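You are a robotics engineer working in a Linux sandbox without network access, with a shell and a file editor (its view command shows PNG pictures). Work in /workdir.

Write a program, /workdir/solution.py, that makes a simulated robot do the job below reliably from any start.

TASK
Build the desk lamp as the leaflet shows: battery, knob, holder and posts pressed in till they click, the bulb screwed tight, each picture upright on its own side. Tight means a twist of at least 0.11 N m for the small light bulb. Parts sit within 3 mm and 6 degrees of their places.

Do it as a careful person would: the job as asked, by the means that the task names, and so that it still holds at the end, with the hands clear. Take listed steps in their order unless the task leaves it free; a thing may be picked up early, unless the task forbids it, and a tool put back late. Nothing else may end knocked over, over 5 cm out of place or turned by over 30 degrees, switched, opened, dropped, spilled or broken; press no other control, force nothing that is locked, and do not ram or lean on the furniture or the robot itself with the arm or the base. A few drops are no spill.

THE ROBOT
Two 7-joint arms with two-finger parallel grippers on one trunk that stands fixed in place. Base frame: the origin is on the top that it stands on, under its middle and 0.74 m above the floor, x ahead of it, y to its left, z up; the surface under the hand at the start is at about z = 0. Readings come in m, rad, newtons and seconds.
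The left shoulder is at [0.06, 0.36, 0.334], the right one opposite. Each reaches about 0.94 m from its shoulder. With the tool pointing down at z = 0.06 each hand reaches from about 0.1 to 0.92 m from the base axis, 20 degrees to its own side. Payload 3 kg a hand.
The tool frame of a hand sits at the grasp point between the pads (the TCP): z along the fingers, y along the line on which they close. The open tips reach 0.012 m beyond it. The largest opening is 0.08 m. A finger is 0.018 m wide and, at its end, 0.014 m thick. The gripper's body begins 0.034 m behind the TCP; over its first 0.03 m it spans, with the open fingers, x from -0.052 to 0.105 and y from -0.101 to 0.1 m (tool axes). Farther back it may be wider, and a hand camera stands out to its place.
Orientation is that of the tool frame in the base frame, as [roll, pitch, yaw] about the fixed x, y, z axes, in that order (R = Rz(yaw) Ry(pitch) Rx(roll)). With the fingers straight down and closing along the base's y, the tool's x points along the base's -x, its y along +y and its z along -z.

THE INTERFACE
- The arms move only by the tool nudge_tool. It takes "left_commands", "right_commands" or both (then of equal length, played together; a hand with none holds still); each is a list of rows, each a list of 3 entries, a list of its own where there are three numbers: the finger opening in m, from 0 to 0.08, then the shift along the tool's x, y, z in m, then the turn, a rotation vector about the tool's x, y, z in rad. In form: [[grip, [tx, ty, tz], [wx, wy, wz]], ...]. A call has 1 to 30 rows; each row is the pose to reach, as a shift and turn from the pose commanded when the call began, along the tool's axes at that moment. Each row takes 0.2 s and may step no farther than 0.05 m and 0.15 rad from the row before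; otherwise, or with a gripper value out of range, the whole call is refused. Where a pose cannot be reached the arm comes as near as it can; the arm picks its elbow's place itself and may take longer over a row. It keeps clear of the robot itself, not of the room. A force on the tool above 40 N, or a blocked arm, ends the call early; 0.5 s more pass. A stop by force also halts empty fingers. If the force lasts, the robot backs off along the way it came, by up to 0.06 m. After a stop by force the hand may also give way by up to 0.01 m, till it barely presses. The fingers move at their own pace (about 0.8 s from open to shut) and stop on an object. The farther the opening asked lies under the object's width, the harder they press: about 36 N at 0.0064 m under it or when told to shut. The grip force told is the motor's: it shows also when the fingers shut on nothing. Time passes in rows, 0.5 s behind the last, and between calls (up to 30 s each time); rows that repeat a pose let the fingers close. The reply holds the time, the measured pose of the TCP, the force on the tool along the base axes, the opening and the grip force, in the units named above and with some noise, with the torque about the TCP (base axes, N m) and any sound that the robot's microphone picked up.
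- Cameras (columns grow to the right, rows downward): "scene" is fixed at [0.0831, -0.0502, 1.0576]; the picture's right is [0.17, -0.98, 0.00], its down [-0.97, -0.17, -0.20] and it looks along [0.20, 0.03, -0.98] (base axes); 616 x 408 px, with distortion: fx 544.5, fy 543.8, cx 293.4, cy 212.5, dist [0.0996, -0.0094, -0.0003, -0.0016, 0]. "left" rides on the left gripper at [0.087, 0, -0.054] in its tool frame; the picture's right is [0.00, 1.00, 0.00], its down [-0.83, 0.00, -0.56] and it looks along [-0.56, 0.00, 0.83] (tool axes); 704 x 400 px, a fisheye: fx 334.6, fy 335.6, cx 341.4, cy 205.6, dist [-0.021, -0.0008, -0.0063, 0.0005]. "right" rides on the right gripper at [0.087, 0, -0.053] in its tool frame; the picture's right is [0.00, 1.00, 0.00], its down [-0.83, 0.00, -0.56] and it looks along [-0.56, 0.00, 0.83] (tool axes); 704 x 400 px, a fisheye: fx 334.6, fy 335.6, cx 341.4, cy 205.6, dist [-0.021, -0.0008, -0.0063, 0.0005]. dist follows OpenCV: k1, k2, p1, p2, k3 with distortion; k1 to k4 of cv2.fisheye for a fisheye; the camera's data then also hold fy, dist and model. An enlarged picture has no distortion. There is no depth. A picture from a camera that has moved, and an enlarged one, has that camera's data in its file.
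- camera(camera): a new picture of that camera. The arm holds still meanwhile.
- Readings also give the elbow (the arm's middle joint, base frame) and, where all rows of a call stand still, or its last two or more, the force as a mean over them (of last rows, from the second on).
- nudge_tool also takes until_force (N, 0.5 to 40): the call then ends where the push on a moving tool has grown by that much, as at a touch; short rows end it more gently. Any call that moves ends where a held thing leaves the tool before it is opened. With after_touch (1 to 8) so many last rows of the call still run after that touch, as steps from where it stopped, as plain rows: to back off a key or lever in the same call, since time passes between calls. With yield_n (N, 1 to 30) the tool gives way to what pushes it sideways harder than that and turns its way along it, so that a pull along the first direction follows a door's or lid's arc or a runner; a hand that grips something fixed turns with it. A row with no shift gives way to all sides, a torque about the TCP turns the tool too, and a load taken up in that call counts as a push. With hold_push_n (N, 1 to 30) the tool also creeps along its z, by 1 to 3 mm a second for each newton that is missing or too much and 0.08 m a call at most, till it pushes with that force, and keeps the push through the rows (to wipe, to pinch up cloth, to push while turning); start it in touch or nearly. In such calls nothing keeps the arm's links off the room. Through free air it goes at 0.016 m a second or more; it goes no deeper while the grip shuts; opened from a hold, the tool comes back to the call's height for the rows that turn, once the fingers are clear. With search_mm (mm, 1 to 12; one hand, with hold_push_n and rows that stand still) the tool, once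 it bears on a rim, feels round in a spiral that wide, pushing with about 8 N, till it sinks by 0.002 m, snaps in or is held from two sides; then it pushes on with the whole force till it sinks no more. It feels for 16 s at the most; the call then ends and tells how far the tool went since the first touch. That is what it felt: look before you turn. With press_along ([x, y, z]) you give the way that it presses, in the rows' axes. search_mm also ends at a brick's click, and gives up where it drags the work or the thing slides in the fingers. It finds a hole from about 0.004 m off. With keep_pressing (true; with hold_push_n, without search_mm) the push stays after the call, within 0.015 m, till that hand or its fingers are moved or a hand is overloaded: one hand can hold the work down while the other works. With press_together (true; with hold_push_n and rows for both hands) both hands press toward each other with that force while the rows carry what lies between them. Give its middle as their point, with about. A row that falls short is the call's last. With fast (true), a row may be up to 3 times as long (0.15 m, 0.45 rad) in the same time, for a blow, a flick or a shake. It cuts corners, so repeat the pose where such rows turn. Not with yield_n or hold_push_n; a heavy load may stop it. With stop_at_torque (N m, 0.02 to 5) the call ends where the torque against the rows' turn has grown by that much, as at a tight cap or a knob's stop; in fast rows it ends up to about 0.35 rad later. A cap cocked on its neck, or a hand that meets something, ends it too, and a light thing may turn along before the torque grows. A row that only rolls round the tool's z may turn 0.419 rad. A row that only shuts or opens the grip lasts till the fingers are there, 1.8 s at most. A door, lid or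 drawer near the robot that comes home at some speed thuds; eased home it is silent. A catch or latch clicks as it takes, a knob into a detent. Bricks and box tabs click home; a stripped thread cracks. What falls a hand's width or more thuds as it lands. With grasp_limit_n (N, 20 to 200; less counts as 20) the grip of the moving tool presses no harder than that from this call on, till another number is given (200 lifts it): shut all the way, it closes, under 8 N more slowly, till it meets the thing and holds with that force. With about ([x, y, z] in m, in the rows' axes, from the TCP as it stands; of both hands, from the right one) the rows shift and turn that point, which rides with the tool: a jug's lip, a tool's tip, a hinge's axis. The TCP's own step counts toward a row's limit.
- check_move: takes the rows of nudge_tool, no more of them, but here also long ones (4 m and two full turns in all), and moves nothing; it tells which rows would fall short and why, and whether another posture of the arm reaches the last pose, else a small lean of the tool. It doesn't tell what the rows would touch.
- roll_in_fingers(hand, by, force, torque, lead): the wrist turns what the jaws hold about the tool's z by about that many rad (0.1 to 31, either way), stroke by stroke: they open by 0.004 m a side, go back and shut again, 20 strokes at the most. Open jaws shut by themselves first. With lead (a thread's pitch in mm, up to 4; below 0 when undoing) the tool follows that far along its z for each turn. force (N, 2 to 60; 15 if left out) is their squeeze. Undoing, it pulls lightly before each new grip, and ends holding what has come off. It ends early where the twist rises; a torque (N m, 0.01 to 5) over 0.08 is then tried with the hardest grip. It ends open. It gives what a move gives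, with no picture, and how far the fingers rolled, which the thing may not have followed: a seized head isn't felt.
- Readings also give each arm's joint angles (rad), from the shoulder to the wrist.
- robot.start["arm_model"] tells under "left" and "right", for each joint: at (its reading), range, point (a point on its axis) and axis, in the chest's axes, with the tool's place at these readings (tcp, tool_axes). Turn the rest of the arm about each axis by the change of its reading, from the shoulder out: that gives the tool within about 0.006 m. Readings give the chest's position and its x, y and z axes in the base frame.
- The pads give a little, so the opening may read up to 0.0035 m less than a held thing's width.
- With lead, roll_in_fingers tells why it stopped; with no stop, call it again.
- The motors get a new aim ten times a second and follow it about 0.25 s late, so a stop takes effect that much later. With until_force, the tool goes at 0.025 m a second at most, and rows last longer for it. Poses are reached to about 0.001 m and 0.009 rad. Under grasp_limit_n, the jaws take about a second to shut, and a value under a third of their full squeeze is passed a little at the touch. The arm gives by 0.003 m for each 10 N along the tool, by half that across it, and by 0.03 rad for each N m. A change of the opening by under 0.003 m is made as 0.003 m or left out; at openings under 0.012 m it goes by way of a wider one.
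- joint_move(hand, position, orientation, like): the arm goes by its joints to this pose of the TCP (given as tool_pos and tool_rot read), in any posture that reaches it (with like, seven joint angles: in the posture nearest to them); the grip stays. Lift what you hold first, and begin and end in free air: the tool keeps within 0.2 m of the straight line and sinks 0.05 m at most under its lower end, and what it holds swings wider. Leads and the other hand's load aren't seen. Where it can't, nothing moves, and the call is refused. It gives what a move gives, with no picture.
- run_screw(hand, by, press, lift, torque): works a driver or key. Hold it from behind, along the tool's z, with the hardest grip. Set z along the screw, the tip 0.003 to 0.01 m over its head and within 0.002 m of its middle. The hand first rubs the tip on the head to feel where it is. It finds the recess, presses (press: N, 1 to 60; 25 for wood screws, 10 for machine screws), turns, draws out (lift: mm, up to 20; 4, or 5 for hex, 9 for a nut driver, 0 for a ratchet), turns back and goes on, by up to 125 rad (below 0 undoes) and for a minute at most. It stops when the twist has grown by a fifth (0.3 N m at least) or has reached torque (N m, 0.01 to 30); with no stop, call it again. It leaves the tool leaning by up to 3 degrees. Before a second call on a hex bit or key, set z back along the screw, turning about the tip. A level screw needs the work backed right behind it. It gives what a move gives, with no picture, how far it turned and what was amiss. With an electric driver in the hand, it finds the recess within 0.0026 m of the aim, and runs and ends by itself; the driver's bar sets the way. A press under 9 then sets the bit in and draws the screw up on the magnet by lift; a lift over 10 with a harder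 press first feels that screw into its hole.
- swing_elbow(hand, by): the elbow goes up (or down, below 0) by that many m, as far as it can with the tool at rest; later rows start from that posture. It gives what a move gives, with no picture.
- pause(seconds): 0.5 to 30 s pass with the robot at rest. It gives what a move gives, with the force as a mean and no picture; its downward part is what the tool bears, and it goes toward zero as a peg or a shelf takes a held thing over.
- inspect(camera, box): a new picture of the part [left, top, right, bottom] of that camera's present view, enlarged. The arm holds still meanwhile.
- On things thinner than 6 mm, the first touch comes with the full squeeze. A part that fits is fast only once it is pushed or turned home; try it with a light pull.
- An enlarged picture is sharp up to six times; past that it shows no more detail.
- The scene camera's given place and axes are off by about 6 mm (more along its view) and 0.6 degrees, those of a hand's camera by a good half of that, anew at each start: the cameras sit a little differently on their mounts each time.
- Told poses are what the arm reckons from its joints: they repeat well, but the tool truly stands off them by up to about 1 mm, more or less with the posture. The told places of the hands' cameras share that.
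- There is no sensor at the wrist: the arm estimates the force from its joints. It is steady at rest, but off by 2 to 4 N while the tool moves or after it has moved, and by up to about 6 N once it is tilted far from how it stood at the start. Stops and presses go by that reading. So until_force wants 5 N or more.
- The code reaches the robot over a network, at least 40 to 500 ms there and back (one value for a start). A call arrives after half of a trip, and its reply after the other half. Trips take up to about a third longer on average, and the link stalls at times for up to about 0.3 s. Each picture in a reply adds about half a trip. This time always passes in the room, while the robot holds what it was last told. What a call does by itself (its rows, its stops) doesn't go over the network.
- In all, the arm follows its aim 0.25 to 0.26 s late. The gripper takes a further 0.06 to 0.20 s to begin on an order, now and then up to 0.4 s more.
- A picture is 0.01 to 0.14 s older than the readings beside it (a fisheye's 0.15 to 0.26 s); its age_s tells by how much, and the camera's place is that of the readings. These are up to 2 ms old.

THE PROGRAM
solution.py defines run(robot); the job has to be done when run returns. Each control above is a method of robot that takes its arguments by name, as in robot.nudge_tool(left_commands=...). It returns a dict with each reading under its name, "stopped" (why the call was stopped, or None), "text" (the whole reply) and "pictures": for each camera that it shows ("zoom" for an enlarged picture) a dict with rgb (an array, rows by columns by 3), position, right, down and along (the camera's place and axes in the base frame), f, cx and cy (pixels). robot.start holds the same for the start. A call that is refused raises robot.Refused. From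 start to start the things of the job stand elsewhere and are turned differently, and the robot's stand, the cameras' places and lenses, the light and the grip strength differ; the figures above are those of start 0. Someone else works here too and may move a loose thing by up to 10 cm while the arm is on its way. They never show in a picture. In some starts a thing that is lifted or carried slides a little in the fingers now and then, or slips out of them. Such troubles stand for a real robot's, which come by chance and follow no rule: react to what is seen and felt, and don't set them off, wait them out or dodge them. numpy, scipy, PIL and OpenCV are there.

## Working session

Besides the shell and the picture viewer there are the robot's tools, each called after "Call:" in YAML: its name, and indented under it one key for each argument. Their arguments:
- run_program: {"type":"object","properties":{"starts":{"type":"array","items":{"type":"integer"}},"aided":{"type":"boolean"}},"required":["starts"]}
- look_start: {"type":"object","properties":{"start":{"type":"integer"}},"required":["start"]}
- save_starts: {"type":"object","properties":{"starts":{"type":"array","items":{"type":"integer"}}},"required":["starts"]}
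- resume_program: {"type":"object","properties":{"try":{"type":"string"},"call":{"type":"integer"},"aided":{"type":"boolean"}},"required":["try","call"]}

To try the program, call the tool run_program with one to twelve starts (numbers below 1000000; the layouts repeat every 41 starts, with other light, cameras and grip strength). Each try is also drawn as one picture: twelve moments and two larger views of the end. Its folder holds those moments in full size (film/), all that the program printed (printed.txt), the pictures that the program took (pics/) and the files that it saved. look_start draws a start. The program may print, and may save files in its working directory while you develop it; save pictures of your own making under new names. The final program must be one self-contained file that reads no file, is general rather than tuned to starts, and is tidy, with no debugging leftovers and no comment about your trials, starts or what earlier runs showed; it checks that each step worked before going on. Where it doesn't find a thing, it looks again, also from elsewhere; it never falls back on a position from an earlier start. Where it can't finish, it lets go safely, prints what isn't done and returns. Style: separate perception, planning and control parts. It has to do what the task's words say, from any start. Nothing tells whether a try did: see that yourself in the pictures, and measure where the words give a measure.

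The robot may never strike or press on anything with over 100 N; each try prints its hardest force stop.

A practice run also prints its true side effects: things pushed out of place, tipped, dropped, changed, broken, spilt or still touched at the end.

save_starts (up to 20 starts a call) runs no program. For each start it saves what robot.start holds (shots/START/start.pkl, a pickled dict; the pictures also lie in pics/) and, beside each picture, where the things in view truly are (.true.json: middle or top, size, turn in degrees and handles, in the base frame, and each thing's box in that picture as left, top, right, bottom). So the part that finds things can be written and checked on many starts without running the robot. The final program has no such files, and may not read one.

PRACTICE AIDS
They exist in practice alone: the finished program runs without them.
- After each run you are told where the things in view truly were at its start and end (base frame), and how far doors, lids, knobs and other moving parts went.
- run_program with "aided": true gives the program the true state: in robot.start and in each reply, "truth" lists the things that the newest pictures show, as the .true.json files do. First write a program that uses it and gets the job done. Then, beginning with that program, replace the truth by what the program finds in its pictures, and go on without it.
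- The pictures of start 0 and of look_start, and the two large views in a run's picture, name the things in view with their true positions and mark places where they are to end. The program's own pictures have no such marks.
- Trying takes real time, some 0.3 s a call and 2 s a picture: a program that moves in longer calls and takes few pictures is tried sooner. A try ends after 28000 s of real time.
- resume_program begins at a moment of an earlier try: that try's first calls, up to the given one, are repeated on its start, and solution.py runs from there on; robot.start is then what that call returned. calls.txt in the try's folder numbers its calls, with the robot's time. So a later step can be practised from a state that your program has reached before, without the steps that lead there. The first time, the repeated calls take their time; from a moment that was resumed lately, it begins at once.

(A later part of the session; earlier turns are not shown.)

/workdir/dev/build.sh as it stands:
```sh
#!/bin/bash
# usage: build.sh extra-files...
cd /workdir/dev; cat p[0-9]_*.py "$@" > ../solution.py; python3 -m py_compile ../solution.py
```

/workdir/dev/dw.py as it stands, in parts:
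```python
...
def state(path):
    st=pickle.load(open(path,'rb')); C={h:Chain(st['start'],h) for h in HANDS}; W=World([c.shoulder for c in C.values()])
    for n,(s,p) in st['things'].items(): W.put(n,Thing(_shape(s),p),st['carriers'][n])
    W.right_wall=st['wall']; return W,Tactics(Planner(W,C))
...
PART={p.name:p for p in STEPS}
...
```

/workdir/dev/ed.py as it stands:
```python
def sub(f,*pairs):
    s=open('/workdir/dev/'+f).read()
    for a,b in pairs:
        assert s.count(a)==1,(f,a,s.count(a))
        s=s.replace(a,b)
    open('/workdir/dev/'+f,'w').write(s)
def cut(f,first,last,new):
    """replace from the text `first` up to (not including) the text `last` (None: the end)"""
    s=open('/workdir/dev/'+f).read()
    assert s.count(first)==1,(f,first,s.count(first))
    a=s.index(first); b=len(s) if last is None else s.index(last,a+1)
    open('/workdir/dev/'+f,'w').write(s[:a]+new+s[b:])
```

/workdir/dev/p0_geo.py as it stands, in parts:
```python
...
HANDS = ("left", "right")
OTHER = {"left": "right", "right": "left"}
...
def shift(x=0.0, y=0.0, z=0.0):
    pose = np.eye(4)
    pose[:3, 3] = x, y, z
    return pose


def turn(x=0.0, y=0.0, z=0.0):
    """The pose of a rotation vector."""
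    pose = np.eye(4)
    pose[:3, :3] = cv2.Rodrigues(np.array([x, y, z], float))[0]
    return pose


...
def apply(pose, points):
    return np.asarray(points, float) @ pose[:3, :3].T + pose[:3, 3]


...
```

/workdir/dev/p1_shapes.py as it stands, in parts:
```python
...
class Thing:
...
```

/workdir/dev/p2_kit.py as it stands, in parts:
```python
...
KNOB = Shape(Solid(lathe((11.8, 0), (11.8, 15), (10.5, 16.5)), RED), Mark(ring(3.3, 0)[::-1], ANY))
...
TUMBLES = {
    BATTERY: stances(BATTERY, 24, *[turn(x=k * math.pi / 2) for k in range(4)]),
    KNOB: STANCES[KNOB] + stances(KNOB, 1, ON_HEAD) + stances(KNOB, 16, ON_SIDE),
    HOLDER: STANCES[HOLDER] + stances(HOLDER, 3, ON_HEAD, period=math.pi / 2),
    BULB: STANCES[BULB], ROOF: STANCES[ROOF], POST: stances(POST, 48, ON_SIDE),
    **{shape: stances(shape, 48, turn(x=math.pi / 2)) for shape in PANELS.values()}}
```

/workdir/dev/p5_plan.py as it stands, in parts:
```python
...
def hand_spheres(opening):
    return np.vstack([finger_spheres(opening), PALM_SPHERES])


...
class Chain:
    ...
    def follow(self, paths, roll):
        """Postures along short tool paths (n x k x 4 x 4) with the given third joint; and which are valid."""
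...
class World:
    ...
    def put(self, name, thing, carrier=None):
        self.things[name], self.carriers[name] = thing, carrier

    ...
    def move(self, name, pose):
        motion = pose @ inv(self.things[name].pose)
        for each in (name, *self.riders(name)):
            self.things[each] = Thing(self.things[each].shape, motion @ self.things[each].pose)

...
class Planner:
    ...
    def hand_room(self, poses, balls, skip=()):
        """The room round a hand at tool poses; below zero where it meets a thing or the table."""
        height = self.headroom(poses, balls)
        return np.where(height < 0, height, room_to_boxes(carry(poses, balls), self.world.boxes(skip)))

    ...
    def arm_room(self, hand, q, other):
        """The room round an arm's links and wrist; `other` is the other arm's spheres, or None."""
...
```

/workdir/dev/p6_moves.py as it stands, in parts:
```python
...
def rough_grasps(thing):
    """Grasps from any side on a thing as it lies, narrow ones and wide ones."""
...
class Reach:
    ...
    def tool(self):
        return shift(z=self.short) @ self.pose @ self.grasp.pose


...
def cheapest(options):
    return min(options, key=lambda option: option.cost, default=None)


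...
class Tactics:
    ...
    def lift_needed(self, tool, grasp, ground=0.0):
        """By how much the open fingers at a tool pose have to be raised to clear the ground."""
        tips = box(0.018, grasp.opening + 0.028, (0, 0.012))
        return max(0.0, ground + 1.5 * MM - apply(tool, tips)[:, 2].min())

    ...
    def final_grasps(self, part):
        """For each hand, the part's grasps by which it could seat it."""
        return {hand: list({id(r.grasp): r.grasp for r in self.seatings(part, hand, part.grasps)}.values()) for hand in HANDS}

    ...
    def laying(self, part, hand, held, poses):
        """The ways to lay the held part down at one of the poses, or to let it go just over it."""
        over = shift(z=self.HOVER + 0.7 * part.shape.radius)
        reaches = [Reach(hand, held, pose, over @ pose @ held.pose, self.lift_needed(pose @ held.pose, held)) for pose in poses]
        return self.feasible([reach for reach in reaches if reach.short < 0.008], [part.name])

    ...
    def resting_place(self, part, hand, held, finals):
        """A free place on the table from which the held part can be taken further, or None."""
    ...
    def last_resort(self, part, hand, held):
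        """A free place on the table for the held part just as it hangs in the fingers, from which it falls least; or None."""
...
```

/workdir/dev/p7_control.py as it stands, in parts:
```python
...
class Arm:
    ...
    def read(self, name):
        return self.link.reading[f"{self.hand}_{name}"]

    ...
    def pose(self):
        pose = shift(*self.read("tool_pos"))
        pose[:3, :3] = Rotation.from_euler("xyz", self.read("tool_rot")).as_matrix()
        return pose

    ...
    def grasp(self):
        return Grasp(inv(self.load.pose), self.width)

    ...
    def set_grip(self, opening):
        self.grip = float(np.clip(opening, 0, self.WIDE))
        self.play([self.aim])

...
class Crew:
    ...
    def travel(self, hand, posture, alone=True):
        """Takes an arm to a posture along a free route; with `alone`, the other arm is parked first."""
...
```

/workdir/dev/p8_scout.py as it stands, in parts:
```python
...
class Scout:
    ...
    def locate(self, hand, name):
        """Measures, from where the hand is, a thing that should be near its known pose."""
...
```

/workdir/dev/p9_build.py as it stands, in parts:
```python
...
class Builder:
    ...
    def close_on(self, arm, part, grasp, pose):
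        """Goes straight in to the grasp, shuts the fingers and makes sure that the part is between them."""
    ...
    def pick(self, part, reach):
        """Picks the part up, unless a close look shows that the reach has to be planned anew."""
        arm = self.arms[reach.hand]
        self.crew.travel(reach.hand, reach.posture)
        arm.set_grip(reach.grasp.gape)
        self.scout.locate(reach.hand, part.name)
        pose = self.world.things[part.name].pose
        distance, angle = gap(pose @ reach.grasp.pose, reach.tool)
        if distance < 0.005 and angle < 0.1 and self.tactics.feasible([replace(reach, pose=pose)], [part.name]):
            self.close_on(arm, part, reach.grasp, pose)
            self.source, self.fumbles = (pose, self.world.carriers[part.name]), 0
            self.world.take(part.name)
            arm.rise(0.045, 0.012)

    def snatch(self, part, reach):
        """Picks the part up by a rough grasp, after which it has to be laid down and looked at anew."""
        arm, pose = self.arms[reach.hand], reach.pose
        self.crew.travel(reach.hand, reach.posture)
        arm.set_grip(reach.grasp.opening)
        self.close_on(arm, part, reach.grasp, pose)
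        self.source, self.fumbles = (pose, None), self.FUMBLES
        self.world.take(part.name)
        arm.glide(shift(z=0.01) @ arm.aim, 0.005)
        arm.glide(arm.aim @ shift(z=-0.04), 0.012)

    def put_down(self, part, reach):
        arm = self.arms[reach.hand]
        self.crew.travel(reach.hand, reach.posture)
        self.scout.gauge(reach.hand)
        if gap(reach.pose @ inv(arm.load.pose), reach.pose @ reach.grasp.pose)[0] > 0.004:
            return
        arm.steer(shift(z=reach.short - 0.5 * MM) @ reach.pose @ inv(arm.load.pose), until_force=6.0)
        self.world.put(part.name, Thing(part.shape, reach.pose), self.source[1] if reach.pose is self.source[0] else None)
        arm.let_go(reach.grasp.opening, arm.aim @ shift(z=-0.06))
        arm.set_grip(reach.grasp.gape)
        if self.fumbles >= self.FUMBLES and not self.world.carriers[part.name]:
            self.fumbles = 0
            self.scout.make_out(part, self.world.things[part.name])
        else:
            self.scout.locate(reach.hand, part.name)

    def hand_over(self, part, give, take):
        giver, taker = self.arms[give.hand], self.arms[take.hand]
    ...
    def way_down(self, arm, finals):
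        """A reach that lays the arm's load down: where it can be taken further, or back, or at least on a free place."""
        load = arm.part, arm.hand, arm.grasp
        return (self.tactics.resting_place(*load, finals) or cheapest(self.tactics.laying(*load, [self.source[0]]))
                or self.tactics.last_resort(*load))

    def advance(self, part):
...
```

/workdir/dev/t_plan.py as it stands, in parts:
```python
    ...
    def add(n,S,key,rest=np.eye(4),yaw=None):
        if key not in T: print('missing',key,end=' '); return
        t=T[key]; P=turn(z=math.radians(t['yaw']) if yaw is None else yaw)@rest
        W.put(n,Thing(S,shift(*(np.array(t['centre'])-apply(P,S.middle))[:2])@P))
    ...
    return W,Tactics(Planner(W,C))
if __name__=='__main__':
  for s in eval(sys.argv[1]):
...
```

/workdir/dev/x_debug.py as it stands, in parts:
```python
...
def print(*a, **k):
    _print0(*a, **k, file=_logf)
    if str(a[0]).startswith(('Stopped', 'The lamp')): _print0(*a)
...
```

```bash
cd /workdir/dev; export OMP_NUM_THREADS=1; cat > /tmp/e.py <<'EOF'
from ed import *
sub('p9_build.py',
('''        if self.fumbles >= self.FUMBLES and not self.world.carriers[part.name]:
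            self.fumbles = 0
            self.scout.make_out(part, self.world.things[part.name])
        else:
            self.scout.locate(reach.hand, part.name)
''','''        self.fumbles = 0
        if self.source:
            self.scout.locate(reach.hand, part.name)
        else:
            self.world.astray.add(part.name)
'''),
('''        self.source, self.fumbles = (pose, None), self.FUMBLES
''','''        self.source, self.fumbles = None, self.FUMBLES
'''),
('''        self.world.put(part.name, Thing(part.shape, reach.pose), self.source[1] if reach.pose is self.source[0] else None)
''','''        put_back = self.source and reach.pose is self.source[0]
        self.world.put(part.name, Thing(part.shape, reach.pose), self.source[1] if put_back else None)
'''),
('''        return (self.tactics.resting_place(*load, finals) or cheapest(self.tactics.laying(*load, [self.source[0]]))
                or self.tactics.last_resort(*load))
''','''        return (self.tactics.resting_place(*load, finals) or self.source and cheapest(self.tactics.laying(*load, [self.source[0]]))
                or self.tactics.last_resort(*load))
'''),
('''        arm, pose = self.arms[reach.hand], reach.pose
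        self.crew.travel(reach.hand, reach.posture)
        arm.set_grip(reach.grasp.opening)
        self.close_on(arm, part, reach.grasp, pose)
''','''        arm = self.arms[reach.hand]
        self.crew.travel(reach.hand, reach.posture)
        arm.set_grip(reach.grasp.opening)
        self.close_on(arm, part, reach.grasp, reach.pose)
'''))
EOF
PYTHONPATH=. python3 /tmp/e.py
cat > /tmp/t.py <<'EOF'
import sys; sys.argv=['x']
exec(open('dw.py').read().split("if __name__")[0])
def desc(r):
    if r is None: return 'None'
    return '%s cost %.1f w %.0f z %s y %s short' % (r.hand, r.cost, r.grasp.width*1e3, r.tool[:3,2], r.tool[:3,1])
W,K=state('/workdir/runs/035_start52/state_holder.pkl'); part=PART['holder']; fin=K.final_grasps(part)
for yaw in np.arange(0,3.2,.4):
    th=W.things['holder']; W.move('holder',shift(*th.middle)@turn(z=.4*(yaw>0))@shift(*-th.middle)@th.pose)
    t=time.time(); r=K.snatch(part); print('%.1f'%yaw,desc(K.pick(part,W.things['holder'].pose,fin).reach),'|',desc(r),'%.1fs'%(time.time()-t))
    if r: print('    rest', desc(K.resting_place(part,r.hand,r.grasp,fin)), desc(K.last_resort(part,r.hand,r.grasp)))
W,K=state('/workdir/runs/035_start49/state_knob.pkl'); part=PART['knob']; fin=K.final_grasps(part)
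for k in range(0,8):
    P=TUMBLES[KNOB][2+k]; W.put('knob',Thing(KNOB,shift(*(np.array([.154,-.377])-apply(P,KNOB.middle)[:2]))@P))
    t=time.time(); r=K.snatch(part); print(k,desc(K.pick(part,W.things['knob'].pose,fin).reach),'|',desc(r),'%.1fs'%(time.time()-t))
    if r: print('    rest', desc(K.resting_place(part,r.hand,r.grasp,fin)), desc(K.last_resort(part,r.hand,r.grasp)))
EOF
python3 /tmp/t.py;  python3 t_plan.py "[0,2,11]"
```

```text
0.0 None | left cost 5.7 w 72 z [-0.24 -0.17 -0.96] y [ 0.56 -0.83  0.  ] short 1.6s
    rest left cost 0.4 w 72 z [ 0.01  0.15 -0.99] y [-0.48 -0.87 -0.13] short left cost 0.4 w 72 z [ 0. -0. -1.] y [0.71 0.71 0.  ] short
0.4 left cost 5.5 w 28 z [-0.26  0.01 -0.97] y [-0.05 -1.    0.01] short | left cost 5.7 w 72 z [-0.22 -0.2  -0.96] y [ 0.67 -0.74 -0.  ] short 1.7s
    rest None left cost 0.4 w 72 z [ 0. -0. -1.] y [0.71 0.71 0.  ] short
0.8 left cost 4.6 w 28 z [-0.24 -0.09 -0.97] y [ 0.34 -0.94  0.01] short | left cost 5.7 w 72 z [-0.24 -0.17 -0.96] y [ 0.57 -0.82  0.  ] short 1.7s
    rest left cost 0.5 w 72 z [ 0.07 -0.28 -0.96] y [ 0.97  0.26 -0.01] short left cost 0.4 w 72 z [ 0. -0. -1.] y [0.71 0.71 0.  ] short
1.2 left cost 4.6 w 28 z [-0.19 -0.18 -0.97] y [ 0.68 -0.73  0.01] short | left cost 5.7 w 72 z [-0.22 -0.2  -0.96] y [ 0.68 -0.73 -0.  ] short 1.7s
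    rest left cost 0.5 w 72 z [-0.2   0.21 -0.96] y [-0.71 -0.71 -0.01] short left cost 0.4 w 72 z [ 0. -0. -1.] y [ 0.71  0.71 -0.  ] short
1.6 None | left cost 5.7 w 72 z [-0.24 -0.17 -0.96] y [ 0.59 -0.81  0.  ] short 1.8s
    rest None left cost 0.4 w 72 z [ 0. -0. -1.] y [0.71 0.71 0.  ] short
2.0 None | left cost 5.7 w 72 z [-0.21 -0.2  -0.96] y [ 0.69 -0.72 -0.  ] short 1.7s
    rest None left cost 0.4 w 72 z [ 0. -0. -1.] y [0.71 0.71 0.  ] short
2.4 left cost 4.6 w 37 z [-0.24 -0.09 -0.97] y [ 0.37 -0.93  0.  ] short | left cost 5.7 w 72 z [-0.24 -0.18 -0.96] y [ 0.6 -0.8 -0. ] short 1.7s
    rest left cost 0.4 w 72 z [ 0.03  0.08 -1.  ] y [-0.25  0.97  0.07] short left cost 0.3 w 72 z [ 0.34  0.34 -0.88] y [ 0.71 -0.71  0.  ] short
2.8 left cost 4.5 w 37 z [-0.18 -0.18 -0.97] y [ 0.7  -0.71  0.  ] short | left cost 5.7 w 72 z [-0.26 -0.15 -0.96] y [ 0.49 -0.87  0.  ] short 1.8s
    rest left cost 0.4 w 72 z [-0.03 -0.08 -1.  ] y [ 0.86  0.51 -0.07] short left cost 0.4 w 72 z [ 0. -0. -1.] y [0.71 0.71 0.  ] short
0 None | None 2.0s
1 None | None 2.0s
2 None | None 2.0s
3 None | None 1.9s
4 None | None 2.0s
5 None | None 1.9s
6 None | None 2.0s
7 None | None 1.9s
0 batter:l3.1/25°_l1.0>1.3 knob:r0.8>0.7 holder:l0.0(z0,0.17,0.7)>0.1 bulb:r1.1/14°_l0.0(z8,0.23,0.5)>0.0 post 1:r1.1/15°>0.3 post 2:r1.4/15°>0.3 post 3:r2.5/15°>0.5 post 4:r1.6/15°>1.0 tree:l0.5>0.8 rocket:l0.4>0.4 star:l0.1>0.6 heart:l0.6>0.3 roof:r2.2>0.0 11s
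2 batter:l0.0>1.3 knob:l1.7>0.7 holder:PUSHstand[-35.  -2.]l0.8/15°_l0.7(z0,0.30,0.3)>0.3 bulb:r0.1(z8,0.23,0.5)>0.2 post 1:l0.0>0.4 post 2:l0.5>0.5 post 3:r0.5>0.0 post 4:r0.6>1.1 tree:l0.7>0.7 rocket:l0.6>0.3 star:l0.3>0.5 heart:l0.7>0.3 roof:r1.3>0.2 33s
11 batter:l2.0>1.3 knob:r0.1>0.7 holder:l4.6/14°_l0.5(z0,0.17,0.7)>0.1 bulb:r0.4(z8,0.17,0.8)>0.3 post 1:r1.1/14°>0.3 post 2:r1.4>0.0 post 3:r1.8/14°>0.3 post 4:r1.5/14°>1.0 tree:l0.2>0.8 rocket:l0.0>0.4 star:l0.0>0.7 heart:l0.1>0.3 roof:r2.9/25°>0.5 13s
```

```bash
cd /workdir/dev; export OMP_NUM_THREADS=1; cat > /tmp/t.py <<'EOF'
import sys; sys.argv=['x']
exec(open('dw.py').read().split("if __name__")[0])
W,K=state('/workdir/runs/035_start49/state_knob.pkl'); part=PART['knob']; fin=K.final_grasps(part)
P=TUMBLES[KNOB][2]; W.put('knob',Thing(KNOB,shift(*(np.array([.154,-.377])-apply(P,KNOB.middle)[:2]))@P))
th=W.things['knob']; print({n:(t.middle*1e3).round().tolist() for n,t in W.things.items()}, W.right_wall)
print(K.planner.chains['left'].low,K.planner.chains['left'].high)
rows=[]
for g in rough_grasps(th):
    if g.width>0.045: continue
    tool=th.pose@g.pose; back=K.lift_needed(tool,g)/-tool[2,2]; tool=tool@shift(z=-back)
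    path=np.linspace(tool@shift(z=-.06),tool,5); room=K.planner.hand_room(path,hand_spheres(g.opening),['knob']).min()
    if room>-.003:
        out=[]
        for h in HANDS:
            ch=K.planner.chains[h]; o=[]
            for roll in (0,.5,-.5,1,-1,1.6,-1.6):
                q,v=ch.follow(path[None,::2],roll)
                o.append('%.0f'%(1e3*K.planner.arm_room(h,q[0],K.parked[OTHER[h]]).min()) if v[0] else '-')
            out.append(' '.join(o))
        print('w%.0f'%(g.width*1e3),tool[:3,2],tool[:3,0],'back %.1f room %.0f'%(back*1e3,room*1e3),out)
EOF
python3 /tmp/t.py
```

```text
{'knob': [154.0, -377.0, 12.0], 'rack': [474.0, 265.0, 10.0], 'stand': [391.0, -263.0, 9.0], 'bulb': [289.0, -347.0, 14.0], 'holder': [517.0, -439.0, 14.0], 'roof': [194.0, 242.0, 12.0], 'base': [406.0, -4.0, 18.0], 'post 1': [453.0, -204.0, 72.0], 'post 2': [433.0, -252.0, 72.0], 'post 3': [414.0, -300.0, 72.0], 'post 4': [394.0, -348.0, 72.0], 'leaflet': [616.0, 28.0, 135.0], 'star': [468.0, 142.0, 58.0], 'rocket': [472.0, 224.0, 58.0], 'heart': [476.0, 306.0, 58.0], 'tree': [480.0, 388.0, 58.0], 'battery': [350.0, 25.0, 28.0]} -0.625
[-2.86 -1.73 -2.86  0.1  -2.86 -0.58 -3.65] [2.86 1.73 2.86 3.04 2.86 3.12 2.08]
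```

```bash
cd /workdir/dev; ./build.sh x_debug.py x_drop2.py
```

```text
(no output)
```

Call:
run_program:
  starts: [52,41,42,44,45,47]
  aided: true

```text
start 52: the program ran to its end; ended at 1616 s after 869 calls; force stops 1, the hardest at 41 N; side effects: none; picture: runs/036_start52/film.png
truly, at the start (base frame, m): lamp base middle [0.298, 0.016, 0.018], turned 68.0 degrees; green tree panel middle [0.469, 0.387, 0.059], turned -86.0 degrees; blue rocket panel middle [0.479, 0.223, 0.059], turned -86.0 degrees; yellow star panel middle [0.485, 0.141, 0.059], turned -86.0 degrees; red heart panel middle [0.471, 0.305, 0.059], turned -86.0 degrees; lamp roof middle [0.101, 0.187, 0.012], turned -160.0 degrees; corner post middle [0.34, -0.153, 0.072], turned -89.0 degrees; corner post middle [0.342, -0.205, 0.072], turned -89.0 degrees; corner post middle [0.343, -0.257, 0.072], turned -89.0 degrees; corner post middle [0.344, -0.309, 0.072], turned -89.0 degrees; bulb holder middle [0.199, -0.327, 0.014], turned 154.0 degrees; small light bulb middle [0.41, -0.123, 0.014], turned 114.0 degrees; lamp battery middle [0.19, -0.173, 0.009], turned -130.0 degrees; dimmer knob middle [0.533, -0.281, 0.009], turned -145.0 degrees; lamp leaflet middle [0.654, 0.041, 0.133], turned -92.0 degrees; lamp parts stand middle [0.307, -0.232, 0.009], turned -89.0 degrees
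truly, at the end (base frame, m): lamp base middle [0.299, 0.016, 0.018], turned 68.0 degrees; green tree panel middle [0.469, 0.387, 0.059], turned -86.0 degrees; blue rocket panel middle [0.479, 0.223, 0.059], turned -86.0 degrees; yellow star panel middle [0.485, 0.141, 0.059], turned -86.0 degrees; red heart panel middle [0.471, 0.305, 0.059], turned -86.0 degrees; lamp roof middle [0.101, 0.187, 0.012], turned -160.0 degrees; corner post middle [0.34, -0.153, 0.072], turned -89.0 degrees; corner post middle [0.342, -0.205, 0.072], turned -89.0 degrees; corner post middle [0.343, -0.257, 0.072], turned -89.0 degrees; corner post middle [0.344, -0.309, 0.072], turned -89.0 degrees; bulb holder middle [0.199, -0.327, 0.014], turned 154.0 degrees; small light bulb middle [0.409, -0.123, 0.014], turned 114.0 degrees; lamp battery middle [0.232, -0.127, 0.024], turned 51.0 degrees; dimmer knob middle [0.462, -0.027, 0.009], turned -128.0 degrees
FAILED battery
FAILED knob
Stopped: the knob couldn't be fitted. Not fitted: knob, holder, bulb, post 1, post 2, post 3, post 4, tree, rocket, star, heart, roof.

start 41: the program ran to its end; ended at 2887 s after 1391 calls; force stops 0; side effects: none; picture: runs/036_start41/film.png
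truly, at the start (base frame, m): lamp base middle [0.305, 0.003, 0.018], turned 52.0 degrees; green tree panel middle [0.414, 0.423, 0.059], turned -86.0 degrees; blue rocket panel middle [0.427, 0.259, 0.059], turned -86.0 degrees; yellow star panel middle [0.433, 0.178, 0.059], turned -86.0 degrees; red heart panel middle [0.418, 0.341, 0.059], turned -86.0 degrees; lamp roof middle [0.231, 0.255, 0.012], turned 115.0 degrees; corner post middle [0.356, -0.197, 0.072], turned -97.0 degrees; corner post middle [0.349, -0.249, 0.072], turned -97.0 degrees; corner post middle [0.343, -0.3, 0.072], turned -97.0 degrees; corner post middle [0.337, -0.352, 0.072], turned -97.0 degrees; bulb holder middle [0.471, 0.008, 0.014], turned 163.0 degrees; small light bulb middle [0.495, -0.146, 0.014], turned -75.0 degrees; lamp battery middle [0.079, -0.183, 0.009], turned 120.0 degrees; dimmer knob middle [0.419, -0.277, 0.009], turned -51.0 degrees; lamp leaflet middle [0.652, -0.013, 0.133], turned -90.0 degrees; lamp parts stand middle [0.311, -0.27, 0.009], turned -97.0 degrees
truly, at the end (base frame, m): lamp base middle [0.304, 0.0, 0.018], turned 50.0 degrees; green tree panel middle [0.414, 0.423, 0.059], turned -86.0 degrees; blue rocket panel middle [0.427, 0.259, 0.059], turned -86.0 degrees; yellow star panel middle [0.433, 0.178, 0.059], turned -86.0 degrees; red heart panel middle [0.418, 0.341, 0.059], turned -86.0 degrees; lamp roof middle [0.231, 0.255, 0.012], turned 115.0 degrees; corner post middle [0.224, 0.015, 0.074], turned 49.0 degrees; corner post middle [0.276, 0.076, 0.074], turned 140.0 degrees; corner post middle [0.293, -0.041, 0.085], turned -40.0 degrees; corner post middle [0.337, 0.024, 0.074], turned -130.0 degrees; bulb holder middle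 [0.281, 0.019, 0.028], turned 136.0 degrees; small light bulb middle [0.281, 0.019, 0.061], turned -120.0 degrees; lamp battery middle [0.331, -0.056, 0.029], turned 50.0 degrees; dimmer knob middle [0.371, -0.01, 0.033], turned -1.0 degrees
FAILED post 3
The lamp is built.

start 42: the program ran to its end; ended at 4256 s after 1793 calls; force stops 0; side effects: none; picture: runs/036_start42/film.png
truly, at the start (base frame, m): lamp base middle [0.264, 0.076, 0.018], turned 99.0 degrees; green tree panel middle [0.413, 0.489, 0.059], turned -95.0 degrees; blue rocket panel middle [0.4, 0.326, 0.059], turned -95.0 degrees; yellow star panel middle [0.393, 0.244, 0.059], turned -95.0 degrees; red heart panel middle [0.404, 0.408, 0.059], turned -95.0 degrees; lamp roof middle [0.215, 0.332, 0.012], turned 157.0 degrees; corner post middle [0.438, -0.087, 0.072], turned -90.0 degrees; corner post middle [0.438, -0.139, 0.072], turned -90.0 degrees; corner post middle [0.438, -0.191, 0.072], turned -90.0 degrees; corner post middle [0.438, -0.243, 0.072], turned -90.0 degrees; bulb holder middle [0.504, -0.019, 0.014], turned 105.0 degrees; small light bulb middle [0.48, 0.089, 0.014], turned -61.0 degrees; lamp battery middle [0.25, 0.191, 0.009], turned 160.0 degrees; dimmer knob middle [0.171, -0.101, 0.009], turned 165.0 degrees; panel stand middle [0.402, 0.367, 0.01], turned -95.0 degrees; lamp parts stand middle [0.403, -0.165, 0.009], turned -90.0 degrees
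truly, at the end (base frame, m): lamp base middle [0.309, 0.102, 0.018], turned 100.0 degrees; green tree panel middle [0.143, 0.078, 0.002], turned -113.0 degrees; blue rocket panel middle [0.352, 0.398, 0.014], turned 174.0 degrees; yellow star panel middle [0.273, 0.136, 0.075], turned 10.0 degrees; red heart panel middle [0.284, -0.29, 0.002], turned 19.0 degrees; lamp roof middle [0.279, 0.096, 0.142], turned 10.0 degrees; corner post middle [0.247, 0.05, 0.074], turned -80.0 degrees; corner post middle [0.233, 0.129, 0.074], turned -170.0 degrees; corner post middle [0.325, 0.064, 0.074], turned 100.0 degrees; corner post middle [0.312, 0.143, 0.074], turned 100.0 degrees; bulb holder middle [0.279, 0.097, 0.028], turned -174.0 degrees; small light bulb middle [0.279, 0.097, 0.061], turned 15.0 degrees; lamp battery middle [0.37, 0.087, 0.029], turned 100.0 degrees; dimmer knob middle [0.36, 0.147, 0.033], turned -147.0 degrees
FAILED tree
FAILED rocket
FAILED heart
The lamp is built.

start 44: the program ran to its end; ended at 3021 s after 1512 calls; force stops 0; side effects: none; picture: runs/036_start44/film.png
truly, at the start (base frame, m): lamp base middle [0.368, 0.014, 0.018], turned -93.0 degrees; green tree panel middle [0.483, 0.397, 0.059], turned -92.0 degrees; blue rocket panel middle [0.477, 0.233, 0.059], turned -92.0 degrees; yellow star panel middle [0.473, 0.151, 0.059], turned -92.0 degrees; red heart panel middle [0.477, 0.315, 0.059], turned -92.0 degrees; lamp roof middle [0.186, 0.211, 0.012], turned -62.0 degrees; corner post middle [0.369, -0.208, 0.072], turned -83.0 degrees; corner post middle [0.375, -0.259, 0.072], turned -83.0 degrees; corner post middle [0.382, -0.311, 0.072], turned -83.0 degrees; corner post middle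 [0.389, -0.362, 0.072], turned -83.0 degrees; bulb holder middle [0.139, -0.006, 0.014], turned -157.0 degrees; small light bulb middle [0.467, -0.2, 0.014], turned 25.0 degrees; lamp battery middle [0.344, -0.086, 0.009], turned -7.0 degrees; dimmer knob middle [0.188, -0.145, 0.009], turned 165.0 degrees; lamp leaflet middle [0.645, 0.046, 0.133], turned -91.0 degrees; lamp parts stand middle [0.344, -0.29, 0.009], turned -83.0 degrees
truly, at the end (base frame, m): lamp base middle [0.356, 0.015, 0.018], turned -103.0 degrees; green tree panel middle [0.483, 0.397, 0.059], turned -92.0 degrees; blue rocket panel middle [0.477, 0.233, 0.059], turned -92.0 degrees; yellow star panel middle [0.473, 0.151, 0.059], turned -92.0 degrees; red heart panel middle [0.477, 0.315, 0.059], turned -92.0 degrees; lamp roof middle [0.186, 0.211, 0.012], turned -62.0 degrees; corner post middle [0.352, -0.211, 0.072], turned -82.0 degrees; corner post middle [0.415, -0.04, 0.074], turned 167.0 degrees; corner post middle [0.356, 0.057, 0.074], turned -102.0 degrees; corner post middle [0.337, -0.021, 0.074], turned 76.0 degrees; bulb holder middle [0.385, 0.008, 0.028], turned -107.0 degrees; small light bulb middle [0.385, 0.008, 0.061], turned 55.0 degrees; lamp battery middle [0.306, 0.053, 0.029], turned -103.0 degrees; dimmer knob middle [0.292, -0.006, 0.033], turned -175.0 degrees
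FAILED post 1
The lamp is built.

start 45: the program ran to its end; ended at 2154 s after 1034 calls; force stops 2, the hardest at 42 N; side effects: none; picture: runs/036_start45/film.png
truly, at the start (base frame, m): lamp base middle [0.303, 0.127, 0.018], turned -87.0 degrees; green tree panel middle [0.377, 0.49, 0.059], turned -62.0 degrees; blue rocket panel middle [0.453, 0.344, 0.059], turned -62.0 degrees; yellow star panel middle [0.491, 0.272, 0.059], turned -62.0 degrees; red heart panel middle [0.412, 0.416, 0.059], turned -62.0 degrees; lamp roof middle [0.215, 0.295, 0.012], turned 97.0 degrees; corner post middle [0.426, -0.045, 0.072], turned -94.0 degrees; corner post middle [0.422, -0.097, 0.072], turned -94.0 degrees; corner post middle [0.418, -0.149, 0.072], turned -94.0 degrees; corner post middle [0.415, -0.201, 0.072], turned -94.0 degrees; bulb holder middle [0.509, 0.016, 0.014], turned -92.0 degrees; small light bulb middle [0.534, -0.187, 0.014], turned 13.0 degrees; lamp battery middle [0.136, 0.099, 0.009], turned -39.0 degrees; dimmer knob middle [0.185, 0.003, 0.009], turned 147.0 degrees; lamp leaflet middle [0.661, 0.07, 0.133], turned -91.0 degrees; panel stand middle [0.432, 0.38, 0.01], turned -62.0 degrees
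truly, at the end (base frame, m): lamp base middle [0.276, 0.102, 0.018], turned -73.0 degrees; green tree panel middle [0.377, 0.49, 0.059], turned -62.0 degrees; blue rocket panel middle [0.453, 0.344, 0.059], turned -62.0 degrees; yellow star panel middle [0.491, 0.272, 0.059], turned -62.0 degrees; red heart panel middle [0.412, 0.416, 0.059], turned -62.0 degrees; lamp roof middle [0.215, 0.295, 0.012], turned 97.0 degrees; corner post middle [0.426, -0.045, 0.072], turned -94.0 degrees; corner post middle [0.422, -0.097, 0.072], turned -94.0 degrees; corner post middle [0.418, -0.149, 0.072], turned -94.0 degrees; corner post middle [0.415, -0.201, 0.072], turned -94.0 degrees; bulb holder middle [0.509, 0.016, 0.014], turned -92.0 degrees; small light bulb middle [0.534, -0.187, 0.014], turned 13.0 degrees; lamp battery middle [0.213, 0.109, 0.029], turned -73.0 degrees; dimmer knob middle [0.248, -0.062, 0.009], turned -159.0 degrees
FAILED knob
Stopped: the knob couldn't be fitted. Not fitted: knob, holder, bulb, post 1, post 2, post 3, post 4, tree, rocket, star, heart, roof.

start 47: the program ran to its end; ended at 1482 s after 755 calls; force stops 3, the hardest at 44 N; side effects: none; picture: runs/036_start47/film.png
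truly, at the start (base frame, m): lamp base middle [0.429, 0.061, 0.018], turned -168.0 degrees; green tree panel middle [0.355, 0.531, 0.059], turned -90.0 degrees; blue rocket panel middle [0.356, 0.367, 0.059], turned -90.0 degrees; yellow star panel middle [0.356, 0.285, 0.059], turned -90.0 degrees; red heart panel middle [0.353, 0.449, 0.059], turned -90.0 degrees; lamp roof middle [0.209, 0.227, 0.012], turned -65.0 degrees; corner post middle [0.403, -0.097, 0.072], turned -92.0 degrees; corner post middle [0.401, -0.149, 0.072], turned -92.0 degrees; corner post middle [0.399, -0.201, 0.072], turned -92.0 degrees; corner post middle [0.397, -0.253, 0.072], turned -92.0 degrees; bulb holder middle [0.261, -0.098, 0.014], turned 140.0 degrees; small light bulb middle [0.258, -0.256, 0.014], turned -50.0 degrees; lamp battery middle [0.48, -0.322, 0.009], turned 95.0 degrees; dimmer knob middle [0.276, 0.025, 0.009], turned 127.0 degrees; lamp leaflet middle [0.622, 0.138, 0.133], turned -90.0 degrees; lamp parts stand middle [0.365, -0.174, 0.009], turned -92.0 degrees
truly, at the end (base frame, m): lamp base middle [0.429, 0.063, 0.018], turned -168.0 degrees; green tree panel middle [0.355, 0.531, 0.059], turned -90.0 degrees; blue rocket panel middle [0.356, 0.367, 0.059], turned -90.0 degrees; yellow star panel middle [0.356, 0.285, 0.059], turned -90.0 degrees; red heart panel middle [0.353, 0.449, 0.059], turned -90.0 degrees; lamp roof middle [0.209, 0.227, 0.012], turned -65.0 degrees; corner post middle [0.403, -0.097, 0.072], turned -92.0 degrees; corner post middle [0.401, -0.149, 0.072], turned -92.0 degrees; corner post middle [0.399, -0.201, 0.072], turned -92.0 degrees; corner post middle [0.397, -0.253, 0.072], turned -92.0 degrees; bulb holder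 middle [0.261, -0.098, 0.014], turned 140.0 degrees; small light bulb middle [0.258, -0.256, 0.014], turned -50.0 degrees; lamp battery middle [0.441, 0.125, 0.029], turned -168.0 degrees; dimmer knob middle [0.283, 0.003, 0.009], turned 130.0 degrees
FAILED knob
Stopped: the knob couldn't be fitted. Not fitted: knob, holder, bulb, post 1, post 2, post 3, post 4, tree, rocket, star, heart, roof.
```

```bash
cd /workdir; for s in 52 41 42 44 45 47; do echo "## $s"; awk '/^ *[0-9]+ +[0-9.]+ /{c=$1} /^=====|^Setback|study|leads/{ if ($0 !~ /fit [0-9]+ /) print c, $0}' runs/036_start$s/log.txt | sed 's/Setback: //; s/after call.*//; s/===== //; s/  */ /g; s/speed.*//; s/z axis.*//' | tr '\n' ';' | cut -c1-3600; echo; done
```

```text
## 52
63 battery ;77 DROP battery at [ 190.77 -171.69 133.05] ;80 the battery slipped out of the fingers;107 leads [[226.0, -138.0], [323.0, -669.0], [353.0, -670.0], [372.0, -670.0], [473.0, -670.0], [56.0, 273.0]] 9s;127 study score 0.23 at [ 228.42 -124.81 19.22] ;145 leads [[226.0, -117.0], [16.0, 287.0], [17.0, -317.0], [30.0, 409.0], [76.0, 464.0], [27.0, -418.0]] 9s;164 study score 0.23 at [ 238.51 -132.36 28.48] ;164 the battery isn't to be found;191 leads [[225.0, -137.0], [352.0, -673.0], [247.0, -673.0], [317.0, -673.0], [452.0, -673.0], [207.0, -671.0]] 10s;211 study score 0.23 at [ 228.06 -125.34 18.11] ;229 leads [[227.0, -117.0], [18.0, 300.0], [18.0, -305.0], [279.0, -470.0], [27.0, 410.0], [30.0, -412.0]] 9s;248 study score 0.23 at [ 238.91 -131.28 26.74] ;248 the battery isn't to be found;248 FAILED battery the battery couldn't be fitted;248 knob ;267 DROP knob at [365.94 25.3 76.51] ;270 the knob slipped out of the fingers;296 leads [[436.0, -78.0]] 1s;316 study score 0.85 at [436.03 -79.47 11.19] ;392 the knob didn't go in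;460 the knob didn't go in;567 the knob didn't go in;648 the knob didn't go in;764 the knob didn't go in;855 the knob didn't go in;855 FAILED knob the knob couldn't be fitted;869 end ;

## 41
64 battery ;105 DROP battery at [335.71 -53.37 70.94] ;108 the battery slipped out of the fingers;133 leads [[339.0, -35.0], [337.0, -66.0], [277.0, -671.0], [242.0, -670.0], [81.0, -413.0], [53.0, 275.0]] 11s;153 study score 0.69 at [339.8 -46.01 36.59] ;189 knob ;205 DROP knob at [ 419.09 -277.89 214.18] ;208 the knob slipped out of the fingers;232 leads [[417.0, -273.0]] 1s;253 study score 0.88 at [ 417.41 -272.77 8.74] ;293 holder ;309 DROP holder at [470.51 7. 219.79] ;312 the holder slipped out of the fingers;324 leads [[468.0, -24.0], [38.0, -2.0], [-11.0, 36.0], [343.0, -51.0], [68.0, 280.0], [70.0, -278.0]] 2s;344 study score 0.77 at [466.93 -23. 14.04] ;482 the holder didn't go in;520 bulb ;535 DROP bulb at [ 495.92 -145.1 219.75] ;538 the bulb slipped out of the fingers;551 leads [[493.0, -143.0], [38.0, -10.0], [73.0, 281.0], [684.0, 194.0], [74.0, -283.0], [114.0, -387.0]] 2s;571 study score 0.84 at [ 492.47 -143.62 13.89] ;716 post 1 ;732 DROP post 1 at [ 355.53 -197.63 257.38] ;735 the post 1 slipped out of the fingers;768 leads [[463.0, -103.0], [19.0, 9.0], [681.0, -632.0], [610.0, -632.0]] 1s;787 study score 0.75 at [ 462.92 -103.73 8.18] ;851 post 2 ;870 DROP post 2 at [276.46 75.2 120.31] ;873 the post 2 slipped out of the fingers;902 leads [[303.0, 128.0], [21.0, 18.0], [678.0, -633.0]] 1s;921 study score 0.76 at [301.57 132.21 7.83] ;983 post 3 ;1001 DROP post 3 at [286.47 -37.72 119.83] ;1004 the post 3 slipped out of the fingers;1038 leads [[26.0, 31.0], [292.0, -23.0], [333.0, -54.0]] 1s;1057 study score 0.15 at [295.48 -57.11 7.99] ;1074 study score 0.14 at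 [300.66 -60.07 8.55] ;1092 leads [[35.0, 24.0], [312.0, 2.0], [305.0, -56.0]] 1s;1095 study score 0.29 at [12. 28.15 7.53] ;1113 study score 0.10 at [292.04 -28.01 39.12] ;1135 study score 0.14 at [301.24 -52.78 40.87] ;1135 the post 3 isn't to be found;1171 leads [[22.0, 24.0], [292.0, -23.0], [333.0, -54.0]] 1s;1190 study score 0.14 at [293.77 -57.15 8. ] ;1207 study score 0.14 at [300.29 -60.02 8.38] ;1225 leads [[-13.0, 79.0], [34.0, 24.0], [312.0, 2.0], [305.0, -55.0]] 1s;1232 study score 0.09 at [ 2.92 44.27 7.91] ;1239 study score 0.29 at [15.99 25.87 7.69] ;1257 study score 0.11 at [288.18 -33.72 7.95] ;1257 the post 3 isn't to be found;1257 FAILED post 3 the post 3 couldn't be fitted;1257 post 4 ;1272 DROP post 4 at [ 338.6 -351.7 257.93] ;1275 the post 4 slipped out of the fingers;1304 leads [[445.0, -319.0], [25.0, 32.0], [292.0, -22.0], [333.0, -54.0]] 2s;1320 study score 0.77 at [ 449.52 -319.33 7.39] ;1391 end ;

## 42
63 battery ;80 DROP battery at [249.04 191.18 214.23] ;83 the battery slipped out of the fingers;110 leads [[251.0, 190.0], [57.0, 276.0], [55.0, -333.0], [86.0, -417.0], [91.0, 315.0], [57.0, 372.0]] 7s;124 study score 0.75 at [252.02 188.12 9.06] ;161 knob ;179 DROP knob at [ 170.99 -100.67 93.65] ;182 the knob slipped out of the fingers;211 leads [[220.0, 11.0]] 1s;236 study score 0.88 at [221.09 11.34 8.9 ] ;270 holder ;337 DROP holder at [282.4 95.85 72.97] ;340 the holder slipped out of the fingers;367 leads [[317.0, 100.0], [310.0, 123.0], [-6.0, 38.0], [36.0, 5.0], [713.0, 390.0], [666.0, -90.0]] 3s;385 study score 0.72 at [311.31 107.97 34.4 ] ;486 bulb ;504 the bulb slipped out of the fingers;520 leads [[494.0, 93.0], [30.0, 29.0], [711.0, 393.0], [77.0, 288.0], [74.0, -285.0], [111.0, -389.0]] 1s;539 study score 0.83 at [494.18 92.61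 13.68] ;580 the bulb slipped out of the fingers;595 leads [[213.0, -15.0], [28.0, 31.0], [710.0, 390.0], [72.0, 280.0], [56.0, 443.0], [667.0, -91.0]] 2s;620 study score 0.85 at [212.77 -16.08 13.71] ;637 DROP bulb at [212.58 -16.38 219.46] ;640 the bulb slipped out of the fingers;655 leads [[491.0, 53.0], [26.0, 31.0], [707.0, 391.0], [73.0, 281.0], [665.0, -92.0], [76.0, -287.0]] 1s;674 study score 0.81 at [491.57 53.24 13.33] ;853 post 1 ;871 DROP post 1 at [247.9 49.49 119.57] ;874 the post 1 slipped out of the fingers;910 post 2 ;926 DROP post 2 at [234.05 128.94 119.64] ;929 the post 2 slipped out of the fingers;963 leads [[187.0, 63.0], [-1.0, -15.0], [680.0, -536.0], [271.0, -537.0], [127.0, -537.0]] 1s;982 study score 0.75 at [185.25 63.76 8.23] ;1048 post 3 ;1066 DROP post 3 at [326.28 64.89 119.55] ;1069 the post 3 slipped out of the fingers;1105 leads [[330.0, -3.0], [23.0, -39.0]] 1s;1126 study score 0.71 at [328.94 -3.95 19.08] ;1190 post 4 ;1206 DROP post 4 at [ 437.45 -243.13 256.84] ;1209 the post 4 slipped out of the fingers;1237 leads [[379.0, -307.0], [679.0, -536.0]] 1s;1252 study score 0.75 at [ 377.24 -302.36 17.79] ;1314 tree ;1333 DROP tree at [239.87 89.75 219.58] ;1336 the tree slipped out of the fingers;1370 leads [[143.0, 78.0]] 5s;1390 study score 0.88 at [142.69 78.34 1.19] ;1390 there is no way on with the tree;1406 there is no way on with the tree;1406 FAILED tree the tree couldn't be fitted;1406 rocket ;1419 DROP rocket at [398.23 326.68 244.25] ;1422 the rocket slipped out of the fingers;1455 leads [[353.0, 398.0]] 5s;1472 study score 0.62 at [352.1 398.04 13.74] ;1487 the rocket or something else was in the fingers' way;1522 leads [[353.0, 397.0], [233.0, 322.0]] 5s;1537 study score 0.62 at [352.22 397.96 13.62] ;1537 there is no way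 on with the rocket;1552 there is no way on with the rocket;1552 FAILED rocket the rocket couldn't be fitted;1552 star ;1572 DROP star at [272.06 136.4 219.37] ;1575 the star slipped out of the fingers;1609 heart ;1630 DROP heart at [319.04 102.83 219.62] ;1633 the heart slipped out of the fingers;1666 leads [[285.0, -290.0], [231.0, 322.0]] 7s;1671 study score 0.92 at [ 284.33 -290.12 1.35] ;1671 there is no way on with the heart;1688 there is no way on with the heart;1688 FAILED heart the heart couldn't be fitted;1688 roof ;1705 DROP roof at [239.81 238.05 207. ] ;1708 the roof slipped out of the fingers;1732 leads [[245.0, 234.0], [285.0, -290.0], [143.0, 75.0]] 1s;1746 study score 0.80 at [243.09 234.85 10.41] ;1793 end ;

## 44
67 battery ;81 DROP battery at [344.74 -86. 213.73] ;84 the battery slipped out of the fingers;109 leads [[283.0, -99.0], [277.0, -671.0], [242.0, -671.0], [55.0, 274.0], [137.0, -670.0], [102.0, -670.0]] 11s;127 study score 0.86 at [ 286.53 -101.61 9.17] ;191 knob ;209 DROP knob at [ 187.78 -144.77 193.96] ;212 the knob slipped out of the fingers;237 leads [[221.0, -109.0]] 0s;258 study score 0.90 at [ 223.05 -110.68 8.66] ;295 holder ;313 DROP holder at [ 382.91 -153.27 240.85] ;316 the holder slipped out of the fingers;328 leads [[521.0, -56.0], [38.0, -6.0], [716.0, -320.0], [716.0, -154.0], [723.0, -649.0], [70.0, 279.0]] 3s;349 study score 0.77 at [522.88 -59.12 14.54] ;459 bulb ;477 DROP bulb at [ 539.89 -178.57 219. ] ;480 the bulb slipped out of the fingers;492 leads [[446.0, -342.0], [20.0, 37.0], [72.0, -281.0], [76.0, 285.0], [113.0, -389.0], [120.0, 381.0]] 2s;514 study score 0.82 at [ 446.66 -343.98 14.8 ] ;689 post 1 ;698 the post 1 isn't where it was;721 leads [[356.0, -248.0], [778.0, -279.0]] 0s;737 study score 0.13 at [ 368.99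 -223.42 8.03] ;755 leads [[-12.0, 27.0], [20.0, -30.0], [348.0, -233.0], [724.0, -631.0], [387.0, -379.0]] 1s;770 study score 0.13 at [ 331.53 -204.95 7.9 ] ;770 the post 1 isn't to be found;795 leads [[357.0, -249.0], [13.0, 32.0], [335.0, -202.0]] 1s;811 study score 0.13 at [ 369.48 -223.23 8.38] ;829 study score 0.20 at [ 332.87 -224.46 26.86] ;846 leads [[22.0, 32.0], [348.0, -233.0], [740.0, -628.0], [389.0, -381.0]] 1s;861 study score 0.13 at [ 333.56 -204.13 7.78] ;861 the post 1 isn't to be found;861 FAILED post 1 the post 1 couldn't be fitted;861 post 2 ;879 DROP post 2 at [430.99 -31.31 119.81] ;882 the post 2 slipped out of the fingers;912 leads [[430.0, -65.0], [356.0, -248.0], [11.0, 32.0], [335.0, -202.0]] 1s;931 study score 0.62 at [427.5 -70.45 21.21] ;998 post 3 ;1017 DROP post 3 at [360.21 56.68 119.92] ;1020 the post 3 slipped out of the fingers;1055 post 4 ;1072 DROP post 4 at [352.47 -22.83 120.61] ;1075 the post 4 slipped out of the fingers;1105 leads [[337.0, 31.0], [356.0, -249.0], [335.0, -204.0]] 2s;1125 study score 0.45 at [338.18 35.29 27.48] ;1141 study score 0.14 at [ 361.43 -220.36 7.94] ;1159 study score 0.20 at [ 334.18 -224.51 26.6 ] ;1176 leads [[343.0, 27.0], [-15.0, 78.0], [-10.0, -71.0], [348.0, -231.0]] 2s;1195 study score 0.45 at [338.06 35.75 27.44] ;1204 study score 0.09 at [ 3.18 42.22 8.11] ;1210 the right arm finds no free way;1239 leads [[337.0, 31.0], [356.0, -247.0], [332.0, -204.0]] 1s;1259 study score 0.45 at [338.3 35.87 27.58] ;1275 study score 0.15 at [ 367.63 -214.48 26.06] ;1292 study score 0.19 at [ 335.59 -223.36 27.06] ;1349 leads [[153.0, -113.0], [356.0, -249.0], [335.0, -202.0]] 1s;1373 study score 0.74 at [ 152.59 -113.09 7.37] ;1384 the post 4 isn't where it was;1418 leads [[178.0, -65.0], [356.0, -245.0], [11.0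, 31.0], [335.0, -204.0]] 1s;1439 study score 0.78 at [177.24 -64.67 7.63] ;1512 end ;

## 45
60 battery ;73 the battery slipped out of the fingers;88 leads [[133.0, 94.0], [750.0, 402.0], [56.0, 277.0], [83.0, -417.0], [492.0, -669.0], [54.0, -338.0]] 9s;110 study score 0.71 at [134.26 95.3 10.27] ;130 DROP battery at [243.16 149.42 71.46] ;133 the battery slipped out of the fingers;289 knob ;307 DROP knob at [247.79 90.88 78.72] ;310 the knob slipped out of the fingers;336 leads [[252.0, 112.0], [251.0, 94.0]] 1s;356 study score 0.55 at [256.85 104.24 32.06] ;377 study score 0.56 at [256.16 104.09 30.64] ;431 leads [[255.0, -29.0]] 0s;449 study score 0.82 at [254.79 -29.11 11.14] ;499 the knob didn't come to lie between the fingers;525 leads [[259.0, -56.0]] 0s;543 study score 0.79 at [259.1 -57.44 11.54] ;659 the knob didn't go in;753 the knob didn't go in;837 the knob didn't go in;918 the knob didn't go in;1019 the knob didn't go in;1019 FAILED knob the knob couldn't be fitted;1034 end ;

## 47
64 battery ;81 DROP battery at [441.24 123.2 71.45] ;84 the battery slipped out of the fingers;146 knob ;167 DROP knob at [380.77 112.2 79.62] ;170 the knob slipped out of the fingers;197 leads [[399.0, 150.0], [401.0, 133.0]] 1s;215 study score 0.71 at [396.36 142.24 30.51] ;317 the knob didn't go in;393 the knob didn't go in;484 the knob didn't go in;559 the knob didn't go in;654 the knob didn't go in;740 the knob didn't go in;740 FAILED knob the knob couldn't be fitted;755 end ;
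```

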